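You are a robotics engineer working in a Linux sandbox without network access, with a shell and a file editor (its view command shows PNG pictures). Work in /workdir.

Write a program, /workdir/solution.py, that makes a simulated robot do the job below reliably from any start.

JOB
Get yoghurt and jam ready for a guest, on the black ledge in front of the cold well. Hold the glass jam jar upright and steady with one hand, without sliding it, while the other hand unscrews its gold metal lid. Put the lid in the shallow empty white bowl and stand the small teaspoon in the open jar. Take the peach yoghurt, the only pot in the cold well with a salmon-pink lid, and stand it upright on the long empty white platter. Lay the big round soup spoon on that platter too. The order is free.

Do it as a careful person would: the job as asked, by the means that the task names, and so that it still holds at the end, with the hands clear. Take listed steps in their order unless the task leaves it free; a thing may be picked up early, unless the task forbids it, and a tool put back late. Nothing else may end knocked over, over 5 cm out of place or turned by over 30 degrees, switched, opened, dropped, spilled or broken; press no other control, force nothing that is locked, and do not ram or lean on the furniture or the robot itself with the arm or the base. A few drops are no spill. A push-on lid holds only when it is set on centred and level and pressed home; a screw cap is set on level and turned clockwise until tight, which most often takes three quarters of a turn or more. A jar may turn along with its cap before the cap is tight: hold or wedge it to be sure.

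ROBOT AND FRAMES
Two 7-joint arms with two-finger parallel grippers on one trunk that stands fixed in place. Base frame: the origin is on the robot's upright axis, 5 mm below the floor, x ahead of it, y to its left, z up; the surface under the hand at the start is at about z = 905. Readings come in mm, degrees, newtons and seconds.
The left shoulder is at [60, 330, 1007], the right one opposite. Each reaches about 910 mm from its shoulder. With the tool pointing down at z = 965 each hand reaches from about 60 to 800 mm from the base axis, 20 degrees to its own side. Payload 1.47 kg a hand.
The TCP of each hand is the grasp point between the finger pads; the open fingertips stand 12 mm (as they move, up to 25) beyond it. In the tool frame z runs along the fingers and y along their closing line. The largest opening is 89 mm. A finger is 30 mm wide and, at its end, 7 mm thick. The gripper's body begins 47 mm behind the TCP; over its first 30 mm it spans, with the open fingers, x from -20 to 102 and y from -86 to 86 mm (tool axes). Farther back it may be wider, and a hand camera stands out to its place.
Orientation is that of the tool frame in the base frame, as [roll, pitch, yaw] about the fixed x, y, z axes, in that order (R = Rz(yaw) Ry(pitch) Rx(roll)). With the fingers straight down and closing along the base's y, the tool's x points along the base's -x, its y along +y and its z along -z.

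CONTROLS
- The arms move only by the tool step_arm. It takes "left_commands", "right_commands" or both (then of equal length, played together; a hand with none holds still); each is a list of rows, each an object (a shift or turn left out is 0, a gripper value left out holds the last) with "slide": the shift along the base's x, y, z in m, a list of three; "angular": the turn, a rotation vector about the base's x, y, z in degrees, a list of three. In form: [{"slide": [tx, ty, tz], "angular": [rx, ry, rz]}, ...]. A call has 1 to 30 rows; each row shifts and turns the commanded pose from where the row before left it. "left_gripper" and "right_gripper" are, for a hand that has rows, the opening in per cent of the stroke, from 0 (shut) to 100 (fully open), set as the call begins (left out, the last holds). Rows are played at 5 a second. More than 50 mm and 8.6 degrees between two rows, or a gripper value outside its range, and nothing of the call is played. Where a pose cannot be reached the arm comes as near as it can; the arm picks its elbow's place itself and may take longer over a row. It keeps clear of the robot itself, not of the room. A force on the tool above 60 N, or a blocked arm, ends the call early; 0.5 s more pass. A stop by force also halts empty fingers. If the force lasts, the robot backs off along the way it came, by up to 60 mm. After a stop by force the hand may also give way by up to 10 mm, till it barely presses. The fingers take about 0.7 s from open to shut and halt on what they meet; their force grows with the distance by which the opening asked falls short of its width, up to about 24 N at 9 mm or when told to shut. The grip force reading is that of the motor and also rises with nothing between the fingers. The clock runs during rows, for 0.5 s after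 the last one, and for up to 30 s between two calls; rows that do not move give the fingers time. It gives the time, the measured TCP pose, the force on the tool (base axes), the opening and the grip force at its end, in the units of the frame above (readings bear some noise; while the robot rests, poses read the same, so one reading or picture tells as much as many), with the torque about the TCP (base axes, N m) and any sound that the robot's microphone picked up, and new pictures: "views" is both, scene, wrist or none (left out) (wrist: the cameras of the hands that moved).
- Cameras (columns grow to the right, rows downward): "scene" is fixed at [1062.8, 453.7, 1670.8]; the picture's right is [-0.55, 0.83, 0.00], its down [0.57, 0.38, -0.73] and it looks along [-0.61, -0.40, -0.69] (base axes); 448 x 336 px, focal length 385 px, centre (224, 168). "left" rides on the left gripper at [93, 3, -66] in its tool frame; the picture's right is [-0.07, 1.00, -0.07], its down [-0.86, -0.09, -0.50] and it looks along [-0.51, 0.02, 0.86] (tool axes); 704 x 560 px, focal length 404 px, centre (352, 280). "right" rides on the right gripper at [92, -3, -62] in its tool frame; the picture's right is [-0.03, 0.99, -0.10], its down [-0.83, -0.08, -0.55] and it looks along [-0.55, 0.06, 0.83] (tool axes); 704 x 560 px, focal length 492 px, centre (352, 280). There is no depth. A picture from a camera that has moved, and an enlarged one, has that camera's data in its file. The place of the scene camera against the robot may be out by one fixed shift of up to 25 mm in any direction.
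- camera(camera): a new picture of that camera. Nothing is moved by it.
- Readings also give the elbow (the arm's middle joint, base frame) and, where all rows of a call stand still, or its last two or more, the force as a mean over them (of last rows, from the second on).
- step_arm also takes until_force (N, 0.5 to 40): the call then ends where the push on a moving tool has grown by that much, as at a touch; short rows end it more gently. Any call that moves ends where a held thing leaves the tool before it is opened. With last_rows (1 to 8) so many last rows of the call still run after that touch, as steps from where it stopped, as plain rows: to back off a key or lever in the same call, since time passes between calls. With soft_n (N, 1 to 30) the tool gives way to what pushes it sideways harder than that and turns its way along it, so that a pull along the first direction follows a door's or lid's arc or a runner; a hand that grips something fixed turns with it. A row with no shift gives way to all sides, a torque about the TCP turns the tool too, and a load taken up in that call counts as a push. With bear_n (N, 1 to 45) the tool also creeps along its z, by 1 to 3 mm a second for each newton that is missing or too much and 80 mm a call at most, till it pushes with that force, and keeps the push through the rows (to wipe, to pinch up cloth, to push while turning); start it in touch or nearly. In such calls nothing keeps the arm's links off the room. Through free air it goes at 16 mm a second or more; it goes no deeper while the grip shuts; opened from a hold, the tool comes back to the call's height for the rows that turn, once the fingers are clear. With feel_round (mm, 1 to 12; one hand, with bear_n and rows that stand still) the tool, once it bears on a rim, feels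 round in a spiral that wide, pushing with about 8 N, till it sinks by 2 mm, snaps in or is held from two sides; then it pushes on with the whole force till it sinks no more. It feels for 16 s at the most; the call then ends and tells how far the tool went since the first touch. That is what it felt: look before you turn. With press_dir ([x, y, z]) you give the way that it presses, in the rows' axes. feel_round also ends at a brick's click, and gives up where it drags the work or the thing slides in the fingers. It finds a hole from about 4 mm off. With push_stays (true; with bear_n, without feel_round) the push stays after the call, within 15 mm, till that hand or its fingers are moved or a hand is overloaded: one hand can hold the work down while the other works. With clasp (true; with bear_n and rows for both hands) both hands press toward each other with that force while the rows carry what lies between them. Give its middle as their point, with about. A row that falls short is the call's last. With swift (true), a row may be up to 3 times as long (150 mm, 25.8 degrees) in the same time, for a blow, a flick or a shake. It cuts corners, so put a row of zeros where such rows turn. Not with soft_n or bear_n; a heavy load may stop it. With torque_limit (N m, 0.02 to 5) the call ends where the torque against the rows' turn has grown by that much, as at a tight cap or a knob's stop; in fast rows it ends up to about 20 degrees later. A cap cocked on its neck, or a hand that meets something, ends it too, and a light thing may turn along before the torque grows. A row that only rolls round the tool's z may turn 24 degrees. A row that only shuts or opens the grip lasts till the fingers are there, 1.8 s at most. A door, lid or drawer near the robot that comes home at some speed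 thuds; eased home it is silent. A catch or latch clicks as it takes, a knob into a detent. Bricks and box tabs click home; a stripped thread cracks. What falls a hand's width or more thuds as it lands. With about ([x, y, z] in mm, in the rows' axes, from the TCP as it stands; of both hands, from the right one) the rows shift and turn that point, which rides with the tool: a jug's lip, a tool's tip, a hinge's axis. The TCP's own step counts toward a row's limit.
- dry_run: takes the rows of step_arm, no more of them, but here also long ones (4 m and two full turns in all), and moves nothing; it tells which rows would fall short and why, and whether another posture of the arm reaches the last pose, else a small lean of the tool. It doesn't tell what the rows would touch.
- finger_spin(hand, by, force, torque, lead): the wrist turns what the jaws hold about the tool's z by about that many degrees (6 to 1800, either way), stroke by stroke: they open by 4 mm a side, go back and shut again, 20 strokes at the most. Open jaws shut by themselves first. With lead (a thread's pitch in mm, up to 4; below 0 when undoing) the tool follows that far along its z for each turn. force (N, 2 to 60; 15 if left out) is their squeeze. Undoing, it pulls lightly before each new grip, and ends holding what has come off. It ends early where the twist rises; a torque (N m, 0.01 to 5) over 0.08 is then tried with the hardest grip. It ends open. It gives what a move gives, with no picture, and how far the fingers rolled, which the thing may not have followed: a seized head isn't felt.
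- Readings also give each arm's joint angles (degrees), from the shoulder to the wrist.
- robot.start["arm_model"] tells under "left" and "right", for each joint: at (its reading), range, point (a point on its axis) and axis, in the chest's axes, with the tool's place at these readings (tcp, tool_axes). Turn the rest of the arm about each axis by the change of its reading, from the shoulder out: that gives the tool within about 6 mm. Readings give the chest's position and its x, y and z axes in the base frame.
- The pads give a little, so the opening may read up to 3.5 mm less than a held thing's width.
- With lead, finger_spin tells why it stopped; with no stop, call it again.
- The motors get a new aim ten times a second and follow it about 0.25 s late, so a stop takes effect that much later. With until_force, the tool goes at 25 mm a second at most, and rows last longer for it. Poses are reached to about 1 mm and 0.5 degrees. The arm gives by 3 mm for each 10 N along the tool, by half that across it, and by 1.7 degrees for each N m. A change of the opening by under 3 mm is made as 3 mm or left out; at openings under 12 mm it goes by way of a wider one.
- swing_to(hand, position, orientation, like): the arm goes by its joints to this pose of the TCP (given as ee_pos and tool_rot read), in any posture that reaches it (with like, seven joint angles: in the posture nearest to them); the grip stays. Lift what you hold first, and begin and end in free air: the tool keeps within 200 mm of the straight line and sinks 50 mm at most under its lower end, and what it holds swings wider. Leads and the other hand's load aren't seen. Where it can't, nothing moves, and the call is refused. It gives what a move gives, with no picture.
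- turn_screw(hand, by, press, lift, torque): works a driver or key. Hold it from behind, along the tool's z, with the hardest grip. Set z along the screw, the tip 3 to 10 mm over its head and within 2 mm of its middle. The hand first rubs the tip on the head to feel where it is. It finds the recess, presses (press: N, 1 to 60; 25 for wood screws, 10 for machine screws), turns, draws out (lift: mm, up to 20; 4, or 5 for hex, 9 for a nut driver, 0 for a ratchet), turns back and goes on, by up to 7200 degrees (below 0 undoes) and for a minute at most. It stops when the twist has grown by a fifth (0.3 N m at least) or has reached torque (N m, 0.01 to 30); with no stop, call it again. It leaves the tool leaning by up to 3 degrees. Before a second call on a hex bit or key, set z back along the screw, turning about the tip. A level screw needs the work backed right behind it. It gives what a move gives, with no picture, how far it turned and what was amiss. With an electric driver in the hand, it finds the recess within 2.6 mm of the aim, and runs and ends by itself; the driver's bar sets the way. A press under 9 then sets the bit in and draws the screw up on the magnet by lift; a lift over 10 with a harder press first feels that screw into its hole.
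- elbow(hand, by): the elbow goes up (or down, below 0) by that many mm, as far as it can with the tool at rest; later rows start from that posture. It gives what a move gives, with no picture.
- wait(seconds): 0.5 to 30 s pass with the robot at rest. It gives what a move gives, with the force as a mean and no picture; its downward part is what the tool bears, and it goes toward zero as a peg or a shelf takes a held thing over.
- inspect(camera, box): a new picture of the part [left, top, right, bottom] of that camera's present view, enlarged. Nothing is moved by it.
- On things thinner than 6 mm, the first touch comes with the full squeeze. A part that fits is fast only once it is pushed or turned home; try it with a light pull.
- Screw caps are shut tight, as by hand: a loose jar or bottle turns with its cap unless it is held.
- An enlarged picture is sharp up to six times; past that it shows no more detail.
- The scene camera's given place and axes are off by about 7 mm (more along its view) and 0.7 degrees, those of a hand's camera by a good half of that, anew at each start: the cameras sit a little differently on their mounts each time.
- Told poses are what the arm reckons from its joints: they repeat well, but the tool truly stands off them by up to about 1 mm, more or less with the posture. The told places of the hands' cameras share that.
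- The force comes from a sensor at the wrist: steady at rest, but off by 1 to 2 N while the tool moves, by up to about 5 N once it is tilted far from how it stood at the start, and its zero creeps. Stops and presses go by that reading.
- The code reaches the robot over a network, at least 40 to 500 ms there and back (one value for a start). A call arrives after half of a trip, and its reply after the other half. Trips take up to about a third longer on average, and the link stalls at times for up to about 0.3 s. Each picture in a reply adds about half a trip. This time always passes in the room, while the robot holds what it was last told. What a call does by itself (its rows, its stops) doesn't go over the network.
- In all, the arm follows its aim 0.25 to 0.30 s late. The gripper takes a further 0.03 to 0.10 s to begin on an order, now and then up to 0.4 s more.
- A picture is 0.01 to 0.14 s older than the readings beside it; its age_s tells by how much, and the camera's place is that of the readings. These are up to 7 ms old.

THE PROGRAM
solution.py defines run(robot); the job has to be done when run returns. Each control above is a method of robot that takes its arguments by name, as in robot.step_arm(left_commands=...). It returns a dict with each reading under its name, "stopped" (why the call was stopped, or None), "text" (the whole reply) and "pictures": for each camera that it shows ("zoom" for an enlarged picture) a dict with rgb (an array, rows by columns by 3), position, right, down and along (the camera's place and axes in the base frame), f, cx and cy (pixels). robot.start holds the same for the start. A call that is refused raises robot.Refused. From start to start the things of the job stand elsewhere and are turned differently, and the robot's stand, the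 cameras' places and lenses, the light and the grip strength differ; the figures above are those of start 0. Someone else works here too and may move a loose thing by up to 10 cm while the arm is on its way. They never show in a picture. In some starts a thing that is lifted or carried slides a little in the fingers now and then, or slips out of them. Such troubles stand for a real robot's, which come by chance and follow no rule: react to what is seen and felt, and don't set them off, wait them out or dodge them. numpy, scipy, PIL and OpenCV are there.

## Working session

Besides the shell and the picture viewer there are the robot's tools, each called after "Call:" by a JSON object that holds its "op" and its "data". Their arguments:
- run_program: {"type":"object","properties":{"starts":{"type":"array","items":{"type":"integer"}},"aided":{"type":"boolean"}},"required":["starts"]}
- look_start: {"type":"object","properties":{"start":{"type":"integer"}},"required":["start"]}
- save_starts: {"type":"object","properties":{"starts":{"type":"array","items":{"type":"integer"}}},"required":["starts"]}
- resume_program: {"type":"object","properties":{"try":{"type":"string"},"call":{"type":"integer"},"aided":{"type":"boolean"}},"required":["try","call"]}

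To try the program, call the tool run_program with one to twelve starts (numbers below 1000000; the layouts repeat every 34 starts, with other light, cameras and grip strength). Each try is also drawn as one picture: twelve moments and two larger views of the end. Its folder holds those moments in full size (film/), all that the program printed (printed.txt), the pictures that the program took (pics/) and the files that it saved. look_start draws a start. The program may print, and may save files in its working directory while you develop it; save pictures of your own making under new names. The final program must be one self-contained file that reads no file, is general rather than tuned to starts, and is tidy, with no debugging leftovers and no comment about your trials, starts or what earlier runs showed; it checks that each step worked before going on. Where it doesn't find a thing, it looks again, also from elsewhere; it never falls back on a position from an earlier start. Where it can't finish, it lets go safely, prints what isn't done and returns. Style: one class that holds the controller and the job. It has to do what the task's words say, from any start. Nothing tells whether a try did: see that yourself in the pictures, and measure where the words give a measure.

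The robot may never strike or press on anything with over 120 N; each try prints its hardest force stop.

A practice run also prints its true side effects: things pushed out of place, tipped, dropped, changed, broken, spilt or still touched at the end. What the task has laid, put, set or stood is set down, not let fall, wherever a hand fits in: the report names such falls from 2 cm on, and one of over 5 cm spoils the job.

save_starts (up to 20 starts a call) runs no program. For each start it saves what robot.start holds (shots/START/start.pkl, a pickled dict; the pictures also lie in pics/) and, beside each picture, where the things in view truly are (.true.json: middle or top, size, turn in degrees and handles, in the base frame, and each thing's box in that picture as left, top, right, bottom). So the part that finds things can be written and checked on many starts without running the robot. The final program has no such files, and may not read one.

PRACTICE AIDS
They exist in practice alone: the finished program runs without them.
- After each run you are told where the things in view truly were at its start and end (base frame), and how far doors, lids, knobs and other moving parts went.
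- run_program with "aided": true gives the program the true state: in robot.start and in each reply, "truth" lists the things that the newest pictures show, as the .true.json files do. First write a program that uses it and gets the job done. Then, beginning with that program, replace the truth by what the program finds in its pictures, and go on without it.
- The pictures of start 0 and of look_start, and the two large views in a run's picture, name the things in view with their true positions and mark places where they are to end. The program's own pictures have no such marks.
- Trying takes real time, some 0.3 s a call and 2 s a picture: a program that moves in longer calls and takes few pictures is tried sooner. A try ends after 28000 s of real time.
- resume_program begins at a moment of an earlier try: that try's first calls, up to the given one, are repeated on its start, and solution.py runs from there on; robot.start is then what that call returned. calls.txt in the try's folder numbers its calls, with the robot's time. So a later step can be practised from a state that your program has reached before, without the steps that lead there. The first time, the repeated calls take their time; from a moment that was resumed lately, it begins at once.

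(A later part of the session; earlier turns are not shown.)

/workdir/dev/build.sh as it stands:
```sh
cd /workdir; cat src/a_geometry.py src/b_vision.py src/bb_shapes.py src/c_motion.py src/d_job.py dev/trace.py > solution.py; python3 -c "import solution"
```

```bash
cd /workdir && sh dev/build.sh && wc -l src/*.py dev/*.py && cat src/a_geometry.py src/b_vision.py
```

```text
  177 src/a_geometry.py
  156 src/b_vision.py
  184 src/bb_shapes.py
  218 src/c_motion.py
  533 src/d_job.py
   52 dev/base.py
   39 dev/kin.py
   48 dev/lab.py
   83 dev/mock.py
   14 dev/mont.py
   12 dev/tab.py
   36 dev/trace.py
   14 dev/vis.py
 1566 total
"""Yoghurt and jam for a guest: two arms, their hand cameras and their wrist force sensors.

Lengths are in mm, angles in degrees (joint angles in radians), all in the base frame.
A pose is a pair (position, rotation matrix).
"""
from collections import namedtuple
from itertools import combinations, product

import cv2
import numpy as np
from scipy import fft, ndimage
from scipy.optimize import least_squares
from scipy.spatial.distance import cdist
from scipy.spatial.transform import Rotation

UP = np.array([0.0, 0.0, 1.0])
SIDE = {"left": 1, "right": -1}
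OTHER = {"left": "right", "right": "left"}
STROKE = 89.0

# An upright block with rounded corners: middle (x, y), heading, half sizes, corner radius, top.
Block = namedtuple("Block", "xy yaw half radius top")


# ---------------------------------------------------------------------------- geometry

def turn(vector):
    return Rotation.from_rotvec(vector, degrees=True).as_matrix()


def turn_between(first, second):
    return Rotation.from_matrix(second @ first.T).as_rotvec(degrees=True)


def toward(heading):
    return np.array([np.cos(np.radians(heading)), np.sin(np.radians(heading)), 0.0])


def heading_of(vector):
    return float(np.degrees(np.arctan2(vector[1], vector[0])))


def wrap(angle):
    return (angle + 180.0) % 360.0 - 180.0


def at(xy, z):
    return np.array([xy[0], xy[1], z], float)


def aim(heading, lean=0.0):
    """Tool axes with the camera side toward the heading and the fingers leaning that way."""
    return turn(heading * UP) @ turn([0.0, -lean, 0.0]) @ np.diag([1.0, -1.0, -1.0])


def subdivide(start, poses, step, angle):
    """Poses along straight legs from start, no more than step and angle apart."""
    result = []
    for (p0, r0), (p1, r1) in zip([start, *poses], poses):
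        swing = turn_between(r0, r1)
        count = int(np.ceil(max(np.linalg.norm(p1 - p0) / step, np.linalg.norm(swing) / angle, 0.5)))
        result += [(p0 + (p1 - p0) * k / count, turn(swing * k / count) @ r0) for k in range(1, count + 1)]
    return result


def disc(xy, radius, top):
    return Block(np.array(xy[:2], float), 0.0, (radius, radius), radius, top)


def plan_distance(block, points):
    """Distance of points from a block's outline as seen from above, negative inside."""
    local = np.abs((points[..., :2] - block.xy) @ turn(block.yaw * UP)[:2, :2]) - block.half + block.radius
    return np.linalg.norm(np.maximum(local, 0), axis=-1) + np.minimum(local.max(-1), 0) - block.radius


def block_distance(block, points):
    side, above = plan_distance(block, points), points[..., 2] - block.top
    return np.hypot(np.maximum(side, 0), np.maximum(above, 0)) + np.minimum(np.maximum(side, above), 0)


def rise_over(block, centres, radii):
    """How far balls have to be raised to pass over a block."""
    side = np.maximum(plan_distance(block, centres), 0)
    rise = block.top + np.sqrt(np.maximum(radii ** 2 - side ** 2, 0)) - centres[..., 2]
    return np.where(side < radii, rise, -np.inf)


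# ---------------------------------------------------------------------------- the robot's shape

def read_arm_model(start, hand):
    model = start["arm_model"][hand]
    chest, origin = np.array(start["chest axes"]).T, np.array(start["chest position"])
    axes = np.array(model["axis"]) @ chest.T
    return {"at": np.radians(model["at"]), "range": np.radians(model["range"]),
            "point": np.array(model["point"]) @ chest.T + origin,
            "axis": axes / np.linalg.norm(axes, axis=1, keepdims=True),
            "tcp": chest @ model["tcp"] + origin,
            "tool": Rotation.from_matrix(chest @ np.array(model["tool_axes"]).T).as_matrix()}


def forward(arm, joints):
    """Tool positions, tool axes, joint points and joint axes for rows of joint angles."""
    joints = np.atleast_2d(joints)
    rot, shift = np.tile(np.eye(3), (len(joints), 1, 1)), np.zeros((len(joints), 3))
    points, axes = [], []
    for point, axis, angle in zip(arm["point"], arm["axis"], (joints - arm["at"]).T[..., None, None]):
        points.append(rot @ point + shift)
        axes.append(rot @ axis)
        cross = np.array([[0, -axis[2], axis[1]], [axis[2], 0, -axis[0]], [-axis[1], axis[0], 0]])
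        rot = rot @ (np.eye(3) + np.sin(angle) * cross + (1 - np.cos(angle)) * (cross @ cross))
        shift = points[-1] - rot @ point
    return rot @ arm["tcp"] + shift, rot @ arm["tool"], np.stack(points, 1), np.stack(axes, 1)


def inverse(arm, seeds, pose, rounds):
    """Joint angles near each seed that give the pose, and which of them got there."""
    joints = np.array(np.atleast_2d(seeds), float)
    for _ in range(rounds):
        tcp, tool, points, axes = forward(arm, joints)
        twist = Rotation.from_matrix(pose[1] @ tool.transpose(0, 2, 1)).as_rotvec()
        miss = np.concatenate([(pose[0] - tcp) / 300, twist], 1)
        there = np.linalg.norm(miss, axis=1) < 1e-3
        if there.all():
            break
        rates = np.concatenate([np.cross(axes, tcp[:, None] - points) / 300, axes], 2)
        step = (rates @ np.linalg.solve(rates.transpose(0, 2, 1) @ rates + 1e-3 * np.eye(6), miss[..., None]))[..., 0]
        step *= 0.4 / np.maximum(np.abs(step).max(1, keepdims=True), 0.4)
        joints = np.clip(joints + step, *arm["range"].T)
    return joints, there


def joint_margin(arm, joints):
    """Degrees left to the nearest joint limit, a nearly straight elbow counting as one."""
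    room = np.minimum(joints - arm["range"][:, 0], arm["range"][:, 1] - joints).min(-1)
    return np.minimum(np.degrees(room), np.degrees(joints[..., 3]) - 32)


def fingertip(opening):
    """How far the fingertips stand beyond the TCP; they swing on 55 mm links."""
    return np.sqrt(55.0 ** 2 - (opening / 2 - 9.0) ** 2) - 30.0


def hand_balls(opening):
    """The hand as rows of (x, y, z, radius) in the tool frame."""
    half, tip = opening / 2, fingertip(opening)
    finger = [(x, half + 3.5, tip - z, 3.5) for x in (-12, 0, 12) for z in (3, 13, 23, 33)]
    finger += [(0, half + 6, tip - 15, 8), (0, half + 6, tip - 28, 8), (0, half + 9, tip - 43, 10),
               (0, half + 24, tip - 60, 12), (0, half + 31, tip - 74, 11)]
    body = [(0, 14, -79, 37), (0, 8, -110, 38), (0, 0, -145, 40)]
    body += [(x, y, -55, 12) for x in (-22, 22) for y in (11, 33)]
    camera = [(91, 5, -80, 19), (65, 0, -104, 11)]
    rear_box = [(-51, 11, z, 7) for z in (-86, -110)]
    one_side = np.array(finger + body + camera + rear_box, float)
    return np.vstack([one_side, one_side * [1, -1, 1, 1]])


def arm_balls(arm, joints, tool_balls):
    """Centres and radii of balls that enclose the arm and its hand, for rows of joint angles."""
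    tcp, tool, points, axes = forward(arm, joints)

    def foot(origin, direction, point):
        return origin + direction * np.sum((point - origin) * direction, 1, keepdims=True)

    shoulder, elbow, wrist = points[:, 1], points[:, 3], points[:, 5]
    upper, fore = foot(shoulder, axes[:, 2], elbow), foot(wrist, axes[:, 4], elbow)
    flange = foot(tcp, tool[:, :, 2], wrist)
    links = [(shoulder + k * axes[:, 1], 60) for k in (0, 75)]
    links += [(shoulder + (upper - shoulder) * k, 62) for k in (0.3, 0.55, 0.8)]
    links += [(elbow, 54), (elbow - 75 * axes[:, 3], 54), (0.8 * fore + 0.2 * wrist - 55 * axes[:, 3], 54)]
    links += [(fore + (wrist - fore) * k, 54) for k in (0.35, 0.5, 0.65, 0.8)]
    links += [(wrist + k * axes[:, 5], 46) for k in (-45, 0, 45)]
    links += [(flange + k * tool[:, :, 2], 46) for k in (0, 35, 70)]
    on_tool = tcp[:, None] + tool_balls[:, :3] @ tool.transpose(0, 2, 1)
    centres = np.concatenate([np.stack([centre for centre, _ in links], 1), on_tool], 1)
    return centres, np.concatenate([[radius for _, radius in links], tool_balls[:, 3]])


# ---------------------------------------------------------------------------- pictures

def make_view(picture, hand):
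    """A picture with its camera; 'told' is the camera's pose before any correction."""
    told = np.array(picture["position"], float), np.array([picture[k] for k in ("right", "down", "along")]).T
    rgb = np.asarray(picture["rgb"], np.float32)
    return {"hand": hand, "told": told, "pose": told, "f": picture["f"],
            "centre": np.array([picture["cx"], picture["cy"]]) - 0.5, "free": np.ones(rgb.shape[:2], np.uint8),
            "rgb": rgb, "light": np.log(rgb.mean(-1) + 12),
            "warmth": cv2.GaussianBlur(1.5 * np.log((rgb[..., 0] + 16) / (rgb[..., 2] + 16)), (0, 0), 0.8)}


def corrected(pose, error):
    """A camera's pose after a shift and a turn along its own axes."""
    return pose[0] + pose[1] @ error[:3], pose[1] @ turn(error[3:])


def project(view, points):
    local = (points - view["pose"][0]) @ view["pose"][1]
    return view["centre"] + view["f"] * local[..., :2] / np.maximum(local[..., 2:], 1.0)


def sight_lines(view, pixels, rot):
    local = np.column_stack([(pixels - view["centre"]) / view["f"], np.ones(len(pixels))])
    return local / np.linalg.norm(local, axis=1, keepdims=True) @ rot.T


def hide_balls(view, centres, radii):
    """Mark the pixels that these balls cover as not showing the room."""
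    depths = (centres - view["pose"][0]) @ view["pose"][1][:, 2]
    for pixel, depth, radius in zip(project(view, centres), depths, radii):
        if depth > radius + 15:
            cv2.circle(view["free"], tuple(pixel.astype(int).tolist()), int(view["f"] * radius / depth), 0, -1)


def sample(view, layer, points):
    """A layer of a picture at a grid of points in the room; NaN where the view doesn't show them."""
    pixels = project(view, points).astype(np.float32)
    values = cv2.remap(view[layer], pixels, None, cv2.INTER_LINEAR, borderMode=cv2.BORDER_REPLICATE)
    values[cv2.remap(view["free"], pixels, None, cv2.INTER_NEAREST) == 0] = np.nan
    return values


def plane(low, high, z, cell):
    """A level grid of points; rows run along x and columns along y."""
    x, y = np.meshgrid(np.arange(low[0], high[0], cell), np.arange(low[1], high[1], cell), indexing="ij")
    return np.dstack([x, y, np.full(x.shape, z)])


def mean_seen(layers, doubt=0.0):
    """The mean over views that ignores NaN; doubt draws what few views show toward zero."""
    layers = np.asarray(layers)
    return np.nansum(layers, 0) / (np.isfinite(layers).sum(0) + doubt + 1e-6)


def match_views(views):
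    """Features that two views share, as (index, index, pixels, pixels)."""
    sift, matcher = cv2.SIFT_create(1500, contrastThreshold=0.02), cv2.BFMatcher()
    features = []
    for view in views:
        grey = np.clip(255 * (view["rgb"].mean(-1) / 255) ** 0.7, 0, 255).astype(np.uint8)
        points, codes = sift.detectAndCompute(grey, view["free"])
        features.append((np.array([point.pt for point in points]) - 0.25, codes))
    matches = []
    for i, j in combinations([k for k, (pixels, _) in enumerate(features) if len(pixels) > 10], 2):
        pairs = np.array([(a.queryIdx, a.trainIdx) for a, b in matcher.knnMatch(features[i][1], features[j][1], 2)
                          if a.distance < 0.75 * b.distance], int).reshape(-1, 2)
        here, there = features[i][0][pairs[:, 0]], features[j][0][pairs[:, 1]]
        points, miss = cross_lines(views, [view["pose"] for view in views], (i, j, here, there))
        good = np.flatnonzero((np.abs(miss) < 16) & (points[:, 2] > 700) & (points[:, 2] < 1030))
        if len(good) >= 6:
            good = good[::1 + len(good) // 80]
            matches.append((i, j, here[good], there[good]))
    return matches


def cross_lines(views, poses, match):
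    """Where the sight lines of matched features cross, and by how many pixels they miss each other."""
    i, j, here, there = match
    a, b = sight_lines(views[i], here, poses[i][1]), sight_lines(views[j], there, poses[j][1])
    base, normal = poses[j][0] - poses[i][0], np.cross(a, b)
    size = np.linalg.norm(normal, axis=1) + 1e-9
    reach = np.sum(np.cross(base, b) * normal, 1) / size ** 2
    spread = np.hypot(np.linalg.norm(np.cross(base, a), axis=1), np.linalg.norm(np.cross(base, b), axis=1))
    return poses[i][0] + a * reach[:, None], views[i]["f"] * (normal @ base) / (spread + 1e-9)


def on_plane(view, pixels, pose, z):
    lines = sight_lines(view, pixels, pose[1])
    return (pose[0] + lines * (z - pose[0][2]) / np.minimum(lines[:, 2:], -0.01))[:, :2]


def speckles(view):
    """The pixels of the small light grains in the dark stone."""
    fine, ground = (cv2.GaussianBlur(view["light"], (0, 0), sigma) for sigma in (1.0, 2.5))
    blob = fine - ground
    around = cv2.dilate(fine, cv2.circle(np.zeros((11, 11), np.uint8), (5, 5), 5, 1))
    peaks = (blob == cv2.dilate(blob, np.ones((7, 7)))) & (fine > around + 0.08) & (around < np.log(110))
    peaks &= ndimage.binary_erosion(view["free"], iterations=3)
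    rows, columns = np.nonzero(peaks)
    best = np.argsort(-blob[rows, columns])[:150]
    rows, columns = rows[best], columns[best]

    def vertex(before, after):
        return 0.5 * (before - after) / (before + after - 2 * blob[rows, columns] - 1e-9)

    return np.column_stack([columns + vertex(blob[rows, columns - 1], blob[rows, columns + 1]),
                            rows + vertex(blob[rows - 1, columns], blob[rows + 1, columns])])


def match_speckles(views, grains, poses, z, within):
    """Speckles that two views put on the same spot of the level z, as (index, index, pixels, pixels)."""
    spots = [on_plane(view, pixels, pose, z) for view, pixels, pose in zip(views, grains, poses)]
    matches = []
    for i, j in combinations(range(len(views)), 2):
        here, there = np.nonzero(cdist(spots[i], spots[j]) < within)
        if len(here) >= 3:
            matches.append((i, j, grains[i][here], grains[j][there]))
    return matches


def calibrate(views, rough_level):
    """From overlapping views: how each camera truly sits on its mount, and the height of the ledge."""
    features, grains = match_views(views), [speckles(view) for view in views]
    mount_play, arm_play = np.array([2.5, 2.5, 4.5, 0.25, 0.25, 0.25]), np.repeat([0.5, 0.06], 3)

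    def poses_for(x):
        errors = dict(zip(SIDE, x[1:13].reshape(2, 6) * mount_play))
        return errors, [corrected(view["told"], errors[view["hand"]] + own * arm_play)
                        for view, own in zip(views, x[13:].reshape(-1, 6))]

    def misses(x, shared):
        poses, z = poses_for(x)[1], rough_level + 20 * x[0]
        apart = [on_plane(views[i], here, poses[i], z) - on_plane(views[j], there, poses[j], z)
                 for i, j, here, there in shared]
        return np.concatenate([[0.0], *(cross_lines(views, poses, match)[1] for match in features),
                               *(gap.ravel() for gap in apart)])

    def improved(x, shared, tolerance):
        miss = misses(x, shared)
        slopes = np.array([(misses(x + nudge, shared) - miss) / 0.01 for nudge in 0.01 * np.eye(len(x))])
        weighted = slopes / (tolerance * (1 + (miss / tolerance) ** 2)) ** 2
        return x - np.linalg.solve(weighted @ slopes.T + np.eye(len(x)), weighted @ miss + x)

    x = np.zeros(13 + 6 * len(views))
    for tolerance in (6, 3, 1.5, 1):
        x = improved(x, [], tolerance)
    poses = poses_for(x)[1]
    x[0] = max(np.arange(-1.5, 1.5, 0.05), key=lambda rise: sum(
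        len(match[2]) for match in match_speckles(views, grains, poses, rough_level + 20 * rise, 3)))
    for tolerance in (4, 2, 1, 0.7, 0.7):
        shared = match_speckles(views, grains, poses_for(x)[1], rough_level + 20 * x[0], 2.5 * tolerance)
        x = improved(x, shared, tolerance)
    return poses_for(x)[0], rough_level + 20 * x[0], sum(len(match[2]) for match in shared)
```

```bash
cd /workdir && cat src/bb_shapes.py src/c_motion.py
```

```text
# ---------------------------------------------------------------------------- finding things

# A thing's outline (points over its foot, outward normals), the picture layer in which it stands out,
# whether it is known to be the brighter side, and the turn after which it looks the same.
Shape = namedtuple("Shape", "points normals layer brighter period")
# Where a shape stands: the middle of its foot, its heading, its scale and how well it fits the pictures.
Place = namedtuple("Place", "shape foot yaw scale score")


def ellipse(middle, long, wide, height, count, span=360, facing=1):
    angles = np.radians((np.arange(count) + 0.5) * span / count - span / 2)
    points = np.column_stack([middle + long * np.cos(angles), wide * np.sin(angles), np.full(count, height)])
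    normals = np.column_stack([wide * np.cos(angles), long * np.sin(angles), np.zeros(count)])
    return points, facing * normals / np.linalg.norm(normals, axis=1, keepdims=True)


def edge(start, end, normal, count):
    return np.linspace(start, end, count), np.tile(normal, (count, 1))


def outline(parts, layer, brighter, period):
    return Shape(*(np.vstack(rows) for rows in zip(*parts)), layer, brighter, period)


def spoon_outline(length, scoop, width, height):
    end, neck = 4 - length / 2, length / 2 - scoop - 4
    sides = [edge((end, k * length / 28, 2.5), (neck, k * length / 60, 0.9 * height), (0, k, 0), 22) for k in (-1, 1)]
    head = ellipse((length - scoop) / 2, scoop / 2, width / 2, 0.8 * height, 44, 320)
    return outline([*sides, head], "light", False, 360)


SHAPES = {
    "platter": outline([edge((-150, 87.5 * k, 20), (150, 87.5 * k, 20), (0, k, 0), 30) for k in (-1, 1)]
                       + [edge((162 * k, -75, 20), (162 * k, 75, 20), (k, 0, 0), 24) for k in (-1, 1)],
                       "light", True, 180),
    "bowl": outline([ellipse(0, 76, 76, 48, 90)], "light", True, 0),
    "lid": outline([ellipse(0, 30.5, 30.5, 13, 60)], "warmth", True, 0),
    "pot": outline([ellipse(0, 36.5, 36.5, 66, 60), ellipse(0, 17.5, 17.5, 66, 40, facing=-1)], "warmth", True, 0),
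    "jar": outline([ellipse(0, 28, 28, 102, 60), ellipse(0, 25, 25, 102, 60)], "light", False, 0),
    "soup spoon": spoon_outline(177, 48, 47, 18),
    "teaspoon": spoon_outline(140, 46, 29, 14),
}
FAINT_EDGE = 0.05


def agreement(slope, brighter):
    """Slopes (complex) brought to about unit length; where the sign doesn't count, their angle is doubled."""
    unit = slope * (1 / np.hypot(np.abs(slope), FAINT_EDGE))
    return -unit if brighter else unit ** 2


def edge_field(views, layer, grid, brighter):
    """The edges on which the views agree, on a level grid."""
    cell = grid[1, 0, 0] - grid[0, 0, 0]
    fields = []
    for view in views:
        along_x, along_y = np.gradient(cv2.GaussianBlur(sample(view, layer, grid), (5, 5), 0.8), cell)
        fields.append(agreement(along_x + 1j * along_y, brighter))
    return mean_seen(fields, doubt=0.5).astype(np.complex64)


def search(views, shape, z, low, high, allowed=None, count=3):
    """The best places for a shape that stands at height z, with its middle between the corners low and high."""
    size = np.linalg.norm(shape.points[:, :2], axis=1).max()
    cell = 2.5 if size > 100 else 1.5
    grid = plane(np.subtract(low, size), np.add(high, size), z + shape.points[:, 2].mean(), cell)
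    padded = [fft.next_fast_len(n) for n in grid.shape[:2]]
    spectrum = fft.fft2(edge_field(views, shape.layer, grid, shape.brighter), padded)
    best, best_yaw = np.full(grid.shape[:2], -1.0), np.zeros(grid.shape[:2])
    for yaw in np.arange(0, max(shape.period, 1), np.degrees(2.5 * cell / size)):
        points, normals = (rows @ turn(yaw * UP).T for rows in shape[:2])
        kernel = np.zeros(padded, np.complex64)
        cells = np.round(points[:, :2] / cell).astype(int)
        np.add.at(kernel, tuple(cells.T), (normals[:, 0] + 1j * normals[:, 1]) ** (1 if shape.brighter else 2))
        score = fft.ifft2(spectrum * fft.fft2(kernel).conj()).real[:grid.shape[0], :grid.shape[1]] / len(points)
        best_yaw[score > best] = yaw
        best = np.maximum(best, score)
    inside = (grid[..., :2] >= low).all(-1) & (grid[..., :2] <= high).all(-1)
    best[~(inside & allowed(grid) if allowed else inside)] = -1
    places = []
    while len(places) < count and best.max() > 0.1:
        peak = np.unravel_index(best.argmax(), best.shape)
        places.append(refine(views, Place(shape, at(grid[peak], z), best_yaw[peak], 1.0, 0.0)))
        best[np.linalg.norm(grid - grid[peak], axis=-1) < 25] = -1
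    return sorted(places, key=lambda place: -place.score)


def laid_out(place):
    rot = turn(place.yaw * UP)
    return place.foot + place.shape.points * [place.scale, place.scale, 1] @ rot.T, place.shape.normals @ rot.T


def share_seen(view, place):
    return np.isfinite(sample(view, "light", laid_out(place)[0][None])).mean()


def fit_score(views, place):
    """From about 0 to 1: how well the pictures' edges follow the outline."""
    shape, (points, normals) = place.shape, laid_out(place)
    tangents = np.cross(UP, normals)
    cross = points[:, None] + 1.3 * np.stack([normals, -normals, tangents, -tangents], 1)
    slopes = [sample(view, shape.layer, cross) @ np.array([1, -1, 1j, -1j]) / 2.6 for view in views]
    return float(mean_seen(agreement(np.array(slopes), shape.brighter).real).mean())


def refine(views, place):
    """Slide and turn an outline onto the nearest edges; with several views, also raise and size it."""
    offsets = np.arange(-6, 6.01, 0.25)
    play = np.array([20, 20, 2.5, 10, 0.03] if len(views) > 1 else [20, 20, 0.01, 10, 0.0001])
    change, start, shape = np.zeros(5), place, place.shape
    for window in (4, 2.5, 1.5, 1.2):
        points, normals = laid_out(place)
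        arms = (points - place.foot) * [1, 1, 0]
        normal_matrix, pull = np.diag(play ** -2.0), -change / play ** 2
        for view in views:
            profile = sample(view, shape.layer, points[:, None] + offsets[:, None] * normals[:, None])
            slope = -4 * ndimage.gaussian_filter1d(profile, 2.5, axis=1, order=1, mode="nearest")
            slope = np.nan_to_num(slope if shape.brighter else np.abs(slope))
            peaks = (slope > FAINT_EDGE) & (slope == ndimage.maximum_filter1d(slope, 3, axis=1))
            appeal = peaks * np.minimum(slope, 0.25) * np.exp(-0.5 * (offsets / window) ** 2)
            sight = points - view["pose"][0]
            rates = np.column_stack([normals[:, :2], -np.sum(sight * normals, 1) / np.minimum(sight[:, 2], -1),
                                     np.radians(np.cross(arms, normals)[:, 2]), np.sum(arms * normals, 1)])
            weighted = rates.T * appeal.max(1)
            normal_matrix += weighted @ rates
            pull += weighted @ offsets[appeal.argmax(1)]
        change += np.linalg.solve(normal_matrix, pull)
        place = Place(shape, start.foot + change[:3], start.yaw + change[3], start.scale + change[4], 0.0)
    return place._replace(score=fit_score(views, place))


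def best_line(field, grid, headings, low, high):
    """The heading and offset (low to high) of the straight edge that gets brighter along that heading."""
    best = []
    for heading in headings:
        offset = np.round((grid @ toward(heading) - low) / 2).astype(int)
        within = (offset >= 0) & (offset < (high - low) / 2)
        votes = np.bincount(offset[within], -(field[within] * np.exp(-1j * np.radians(heading))).real)
        best.append((votes.max(), heading, low + 2 * votes.argmax()))
    return max(best)[1:]


def lid_hue(views, place):
    """The hue of a pot's lid against its own white label: 0 is red, 60 yellow."""
    points = laid_out(place)[0][:60]
    middle = points.mean(0)
    hues = []
    for view in views:
        coloured, white = (sample(view, "rgb", middle + (points - middle) * np.array(rings)[:, None, None])
                           for rings in ([0.57, 0.9], [0.4, 0.43]))
        if np.isfinite(coloured).all() and np.isfinite(white).all():
            red, green, blue = np.median(coloured, axis=(0, 1)) / (np.median(white, axis=(0, 1)) + 1)
            hues.append(complex(red - (green + blue) / 2, 0.866 * (green - blue)))
    return np.degrees(np.angle(np.sum(hues))) if hues and np.abs(hues).max() > 0.1 else np.nan


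# ---------------------------------------------------------------------------- the things of the job

# Where each thing is to end.
HOME = {"soup spoon": "platter", "lid": "bowl", "pot": "platter", "teaspoon": "jar"}
# Length, width, corner radius and height.
BULK = {"platter": (326, 176, 10, 22), "bowl": (152, 152, 76, 50), "jar": (72, 72, 36, 103), "lid": (62, 62, 31, 14),
        "pot": (72, 72, 36, 66), "soup spoon": (177, 46, 20, 18), "teaspoon": (140, 29, 14, 14)}
# The heights over the ledge at which a thing may stand.
LEVELS = {"platter": (0,), "bowl": (0,), "jar": (0,), "lid": (92, 3), "pot": (-130, 2),
          "soup spoon": (0, 6), "teaspoon": (0, 6)}
# The score from which an outline counts as found.
LEAST_SCORE = {"platter": 0.7, "bowl": 0.6, "jar": 0.3, "lid": 0.5, "pot": 0.45, "soup spoon": 0.52, "teaspoon": 0.5}
# The openings between which the fingers have hold of a thing.
WIDTHS = {"jar": (62, 80), "lid": (54, 68), "pot": (50, 80), "soup spoon": (2.5, 16), "teaspoon": (2.5, 14)}
# A thing in a hand: its foot, its axes and its balls in the tool frame.
Held = namedtuple("Held", "name hand foot axes balls")


def load_balls(name):
    """A carried thing as rows of (x, y, z, radius) over its foot."""
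    long, wide, _, height = BULK[name]
    if long > wide:
        return np.array([(x, 0, height / 2, height / 2) for x in np.linspace(-0.45, 0.45, 9) * long]
                        + [(long / 2 - 23, k * (wide - height) / 2, height / 2, height / 2) for k in (-1, 1)])
    return np.array([(*((long / 2 - 7) * toward(heading)[:2]), z, 7)
                     for heading in range(0, 360, 30) for z in (7, height - 7)])


class Breakfast:
    """The controller of both arms and the job that it does."""

    def __init__(self, robot):
        self.robot = robot
        self.state = robot.start
        self.arms = {hand: read_arm_model(robot.start, hand) for hand in SIDE}
        self.command = {hand: self.pose(hand) for hand in SIDE}
        self.mount = {hand: self.camera_mount(hand) for hand in SIDE}
        self.mount_error = {hand: np.zeros(6) for hand in SIDE}
        self.random = np.random.default_rng(0)
        self.table = 905.0
        self.room = {"counter": Block(np.array([900.0, 0.0]), 0.0, (680.0, 2000.0), 0.0, self.table + 125)}
        self.places = {}
        self.held = None
        self.ways_out = []        # hands that have reached in, each with the pose to which it backs out
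        self.lost = set(BULK)     # things that have to be looked for
        self.fallen = set()       # things that fell and have yet to be set down by hand
        self.hard_to_see = set()  # things that a close look missed although they were in their place

    # ------------------------------------------------------------------------ readings

    def pose(self, hand):
        rot = Rotation.from_euler("xyz", self.state[hand + "_tool_rot"], degrees=True)
        return np.array(self.state[hand + "_ee_pos"]), rot.as_matrix()

    def joints(self, hand):
        return np.radians(self.state[hand + "_joint angles"])

    def opening(self, hand):
        return self.state[hand + "_width"]

    def force(self, hand):
        return np.array(self.state[hand + "_force"])

    def bearing(self, hand, point):
        """The heading from a hand's shoulder to a point."""
        return heading_of(point[:2] - self.arms[hand]["point"][1, :2])

    def stretch(self, hand, points):
        """The level distance from a hand's shoulder to points."""
        return np.linalg.norm(points[..., :2] - self.arms[hand]["point"][1, :2], axis=-1)

    def holds(self, hand):
        return self.held is not None and self.held.hand == hand

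    def grips(self, hand, name):
        return WIDTHS[name][0] < self.opening(hand) < WIDTHS[name][1]

    # ------------------------------------------------------------------------ planning

    def tool_balls(self, hand):
        balls = hand_balls(self.opening(hand))
        return np.vstack([balls, self.held.balls]) if self.holds(hand) else balls

    def room_gap(self, centres, radii, ignore=()):
        gaps = [(block_distance(block, centres) - radii).min(-1)
                for name, block in self.room.items() if name not in ignore]
        return np.min(gaps, axis=0)

    def hand_gap(self, poses, opening, ignore=()):
        """The least gap between the room and a hand at these poses."""
        balls = hand_balls(opening)
        return self.room_gap(np.array([p + balls[:, :3] @ r.T for p, r in poses]), balls[:, 3], ignore).min()

    def arm_gap(self, hand, joints, reaching=False):
        """Per posture, the least gap to the other arm, the trunk and the room, which a reaching hand may touch."""
        balls, other = self.tool_balls(hand), OTHER[hand]
        centres, radii = arm_balls(self.arms[hand], joints, balls)
        theirs, their_radii = arm_balls(self.arms[other], self.joints(other), self.tool_balls(other))
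        between = cdist(centres.reshape(-1, 3), theirs[0]) - their_radii
        to_other = (between.min(1).reshape(centres.shape[:2]) - radii).min(1)
        to_trunk = (np.linalg.norm(centres[..., :2] - [-124, 0], axis=-1) - radii).min(1) - 30
        count = len(radii) - reaching * len(balls)
        return np.min([self.room_gap(centres[:, :count], radii[:count]), to_other - 10, to_trunk], axis=0)

    def track(self, hand, joints, poses):
        """Follow the poses from each posture. Gives the last postures and how comfortable each way is."""
        arm = self.arms[hand]
        joints = np.atleast_2d(joints)
        comfort = np.full(len(joints), 30.0)
        for pose in [poses[0], *subdivide(poses[0], poses[1:], 50, 15)]:
            moved, there = inverse(arm, joints, pose, 8)
            there &= np.abs(moved - joints).max(1) < 0.7
            gap = self.arm_gap(hand, moved, reaching=True)
            comfort = np.where(there, np.min([comfort, joint_margin(arm, moved) - 4, gap - 5], axis=0), -1)
            joints = moved
            if comfort.max() < 0:
                break
        return joints, comfort

    def posture(self, hand, poses):
        """The best posture at the first pose from which straight moves lead through the rest, and its merit."""
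        arm = self.arms[hand]
        position, rot = poses[0]
        swivel = self.bearing(hand, position - 250 * rot[:, 2]) * arm["axis"][0, 2]
        plain = np.radians([swivel, 10, 0, 100, 0, 70, 0])
        seeds = plain + self.random.normal(size=(48, 7)) * np.radians([25, 20, 25, 20, 60, 25, 90])
        joints, there = inverse(arm, np.clip(seeds, *arm["range"].T), poses[0], 25)
        if not there.any():
            return None, -np.inf
        joints = joints[there]
        comfort = self.track(hand, joints, poses)[1]
        oddness = np.linalg.norm(np.degrees(joints - plain) * [0.1, 0, 0.1, 0, 0.08, 0.05, 0.02], axis=1)
        merit = np.where(comfort > 0, comfort - oddness, -np.inf)
        return (joints[merit.argmax()] if comfort.max() > 0 else None), merit.max()

    def joint_route(self, hand, goal, clearance):
        """Postures between which the arm swings freely from where it is to the goal, or None."""
        arm, ends = self.arms[hand], np.array([self.joints(hand), goal])
        end_gaps = self.arm_gap(hand, ends)

        def free(first, last):
            leg = np.linspace(first, last, 3 + int(np.abs(last - first).max() / 0.05))
            needed = (end_gaps - 3 + 40 * cdist(leg[:, :6], ends[:, :6])).min(1)
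            return (self.arm_gap(hand, leg) > np.minimum(needed, clearance)).all()

        def nudged(joints):
            tcp, tool = (rows[0] for rows in forward(arm, joints)[:2])
            shift, twist = self.random.normal(size=(2, 3)) * [[45], [12]]
            return inverse(arm, joints, (tcp + shift + 45 * (UP - tool[:, 2]), turn(twist) @ tool), 10)[0][0]

        if free(*ends):
            return [goal]
        trees = [[ends[0]]], [[ends[1]]]
        for side in (0, 1) * 80:
            branch = trees[side][int(len(trees[side]) * self.random.random() ** 2)]
            joints = nudged(branch[-1])
            if joint_margin(arm, joints) > 4 and free(branch[-1], joints):
                trees[side].append([*branch, joints])
                for other in trees[1 - side][:1] + trees[1 - side][1:][-2:]:
                    if free(joints, other[-1]):
                        return [*branch, joints, *other[::-1]][::1 - 2 * side][1:]
        return None

    def in_reach(self, hand, poses):
        """Whether the controller itself finds that straight moves lead through the poses."""
        rows = self.rows(hand, subdivide(self.command[hand], poses, 200, 40))[:30]
        return "fall short" not in self.robot.dry_run(**{hand + "_commands": rows})["text"]

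    # ------------------------------------------------------------------------ moving

    def rows(self, hand, poses):
        return [{"slide": ((p1 - p0) / 1000).tolist(), "angular": turn_between(r0, r1).tolist()}
                for (p0, r0), (p1, r1) in zip([self.command[hand], *poses], poses)]

    def move(self, hand, poses, step=30.0, angle=8.0, settle=0, **options):
        """Straight moves through the poses, step mm a row. Tells whether the hand got to the last one."""
        path = subdivide(self.command[hand], poses, step, angle) + [poses[-1]] * settle
        for first in range(0, len(path), 30):
            part = path[first:first + 30]
            self.state = self.robot.step_arm(**{hand + "_commands": self.rows(hand, part)}, **options)
            if self.state["stopped"] or "out of reach" in self.state["text"]:
                self.command[hand] = self.pose(hand)
                return False
            self.command[hand] = part[-1]
        return True

    def shift(self, hand, vector, **options):
        position, rot = self.command[hand]
        return self.move(hand, [(position + vector, rot)], **options)

    def grip(self, hand, opening):
        """Drive the fingers toward an opening and give the one at which they stand."""
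        percent = float(np.clip(100 * opening / STROKE, 0, 100))
        self.state = self.robot.step_arm(**{hand + "_commands": [{}], hand + "_gripper": percent})
        return self.opening(hand)

    def swing(self, hand, joints, splits=2):
        """Go by the joints to a posture, in halves where the controller refuses the whole."""
        tcp, tool = forward(self.arms[hand], joints)[:2]
        angles = Rotation.from_matrix(tool[0]).as_euler("xyz", degrees=True)
        try:
            self.state = self.robot.swing_to(hand=hand, position=tcp[0].tolist(), orientation=angles.tolist(),
                                             like=np.degrees(joints).tolist())
        except self.robot.Refused:
            middle = (self.joints(hand) + joints) / 2
            return splits > 0 and self.swing(hand, middle, splits - 1) and self.swing(hand, joints, splits - 1)
        arrived = not self.state["stopped"] and np.linalg.norm(self.pose(hand)[0] - tcp[0]) < 5
        self.command[hand] = (tcp[0], tool[0]) if arrived else self.pose(hand)
        return arrived

    def travel(self, hand, goal):
        """Bring an empty hand through free air to a posture. Tells whether it got there."""
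        route = None if goal is None else self.joint_route(hand, goal, 25) or self.joint_route(hand, goal, 12)
        if route is None:
            return False
        for joints in route:
            start = self.joints(hand)
            count = 1 + int(np.abs(joints - start)[:6].max() / 1.2)
            if not all(self.swing(hand, stop) for stop in np.linspace(start, joints, count + 1)[1:]):
                return False
        return True

    def park(self, hand):
        """Bring an empty hand out of the way, with its fingers open."""
        pose = np.array([270.0, 560.0 * SIDE[hand], self.table + 280]), aim(45 * SIDE[hand], 10)
        if np.linalg.norm(self.pose(hand)[0] - pose[0]) > 30 and not self.travel(hand, self.posture(hand, [pose])[0]):
            raise RuntimeError(f"the {hand} hand can't get out of the way")
        if self.opening(hand) < STROKE - 3:
            self.grip(hand, STROKE)

    # ------------------------------------------------------------------------ cameras

    def camera_mount(self, hand):
        """The pose of a hand's camera in its tool frame."""
        picture = self.robot.start["pictures"][hand]
        position, rot = self.pose(hand)
        axes = np.array([picture["right"], picture["down"], picture["along"]]).T
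        return rot.T @ (picture["position"] - position), rot.T @ axes

    def view_pose(self, hand, point, distance, heading, lean):
        """The tool pose that shows a point a little above the picture's middle, clear of the fingers."""
        rot = aim(heading, lean)
        offset, axes = self.mount[hand]
        return point - rot @ (offset + axes @ [0.0, -0.1 * distance, distance]), rot
```

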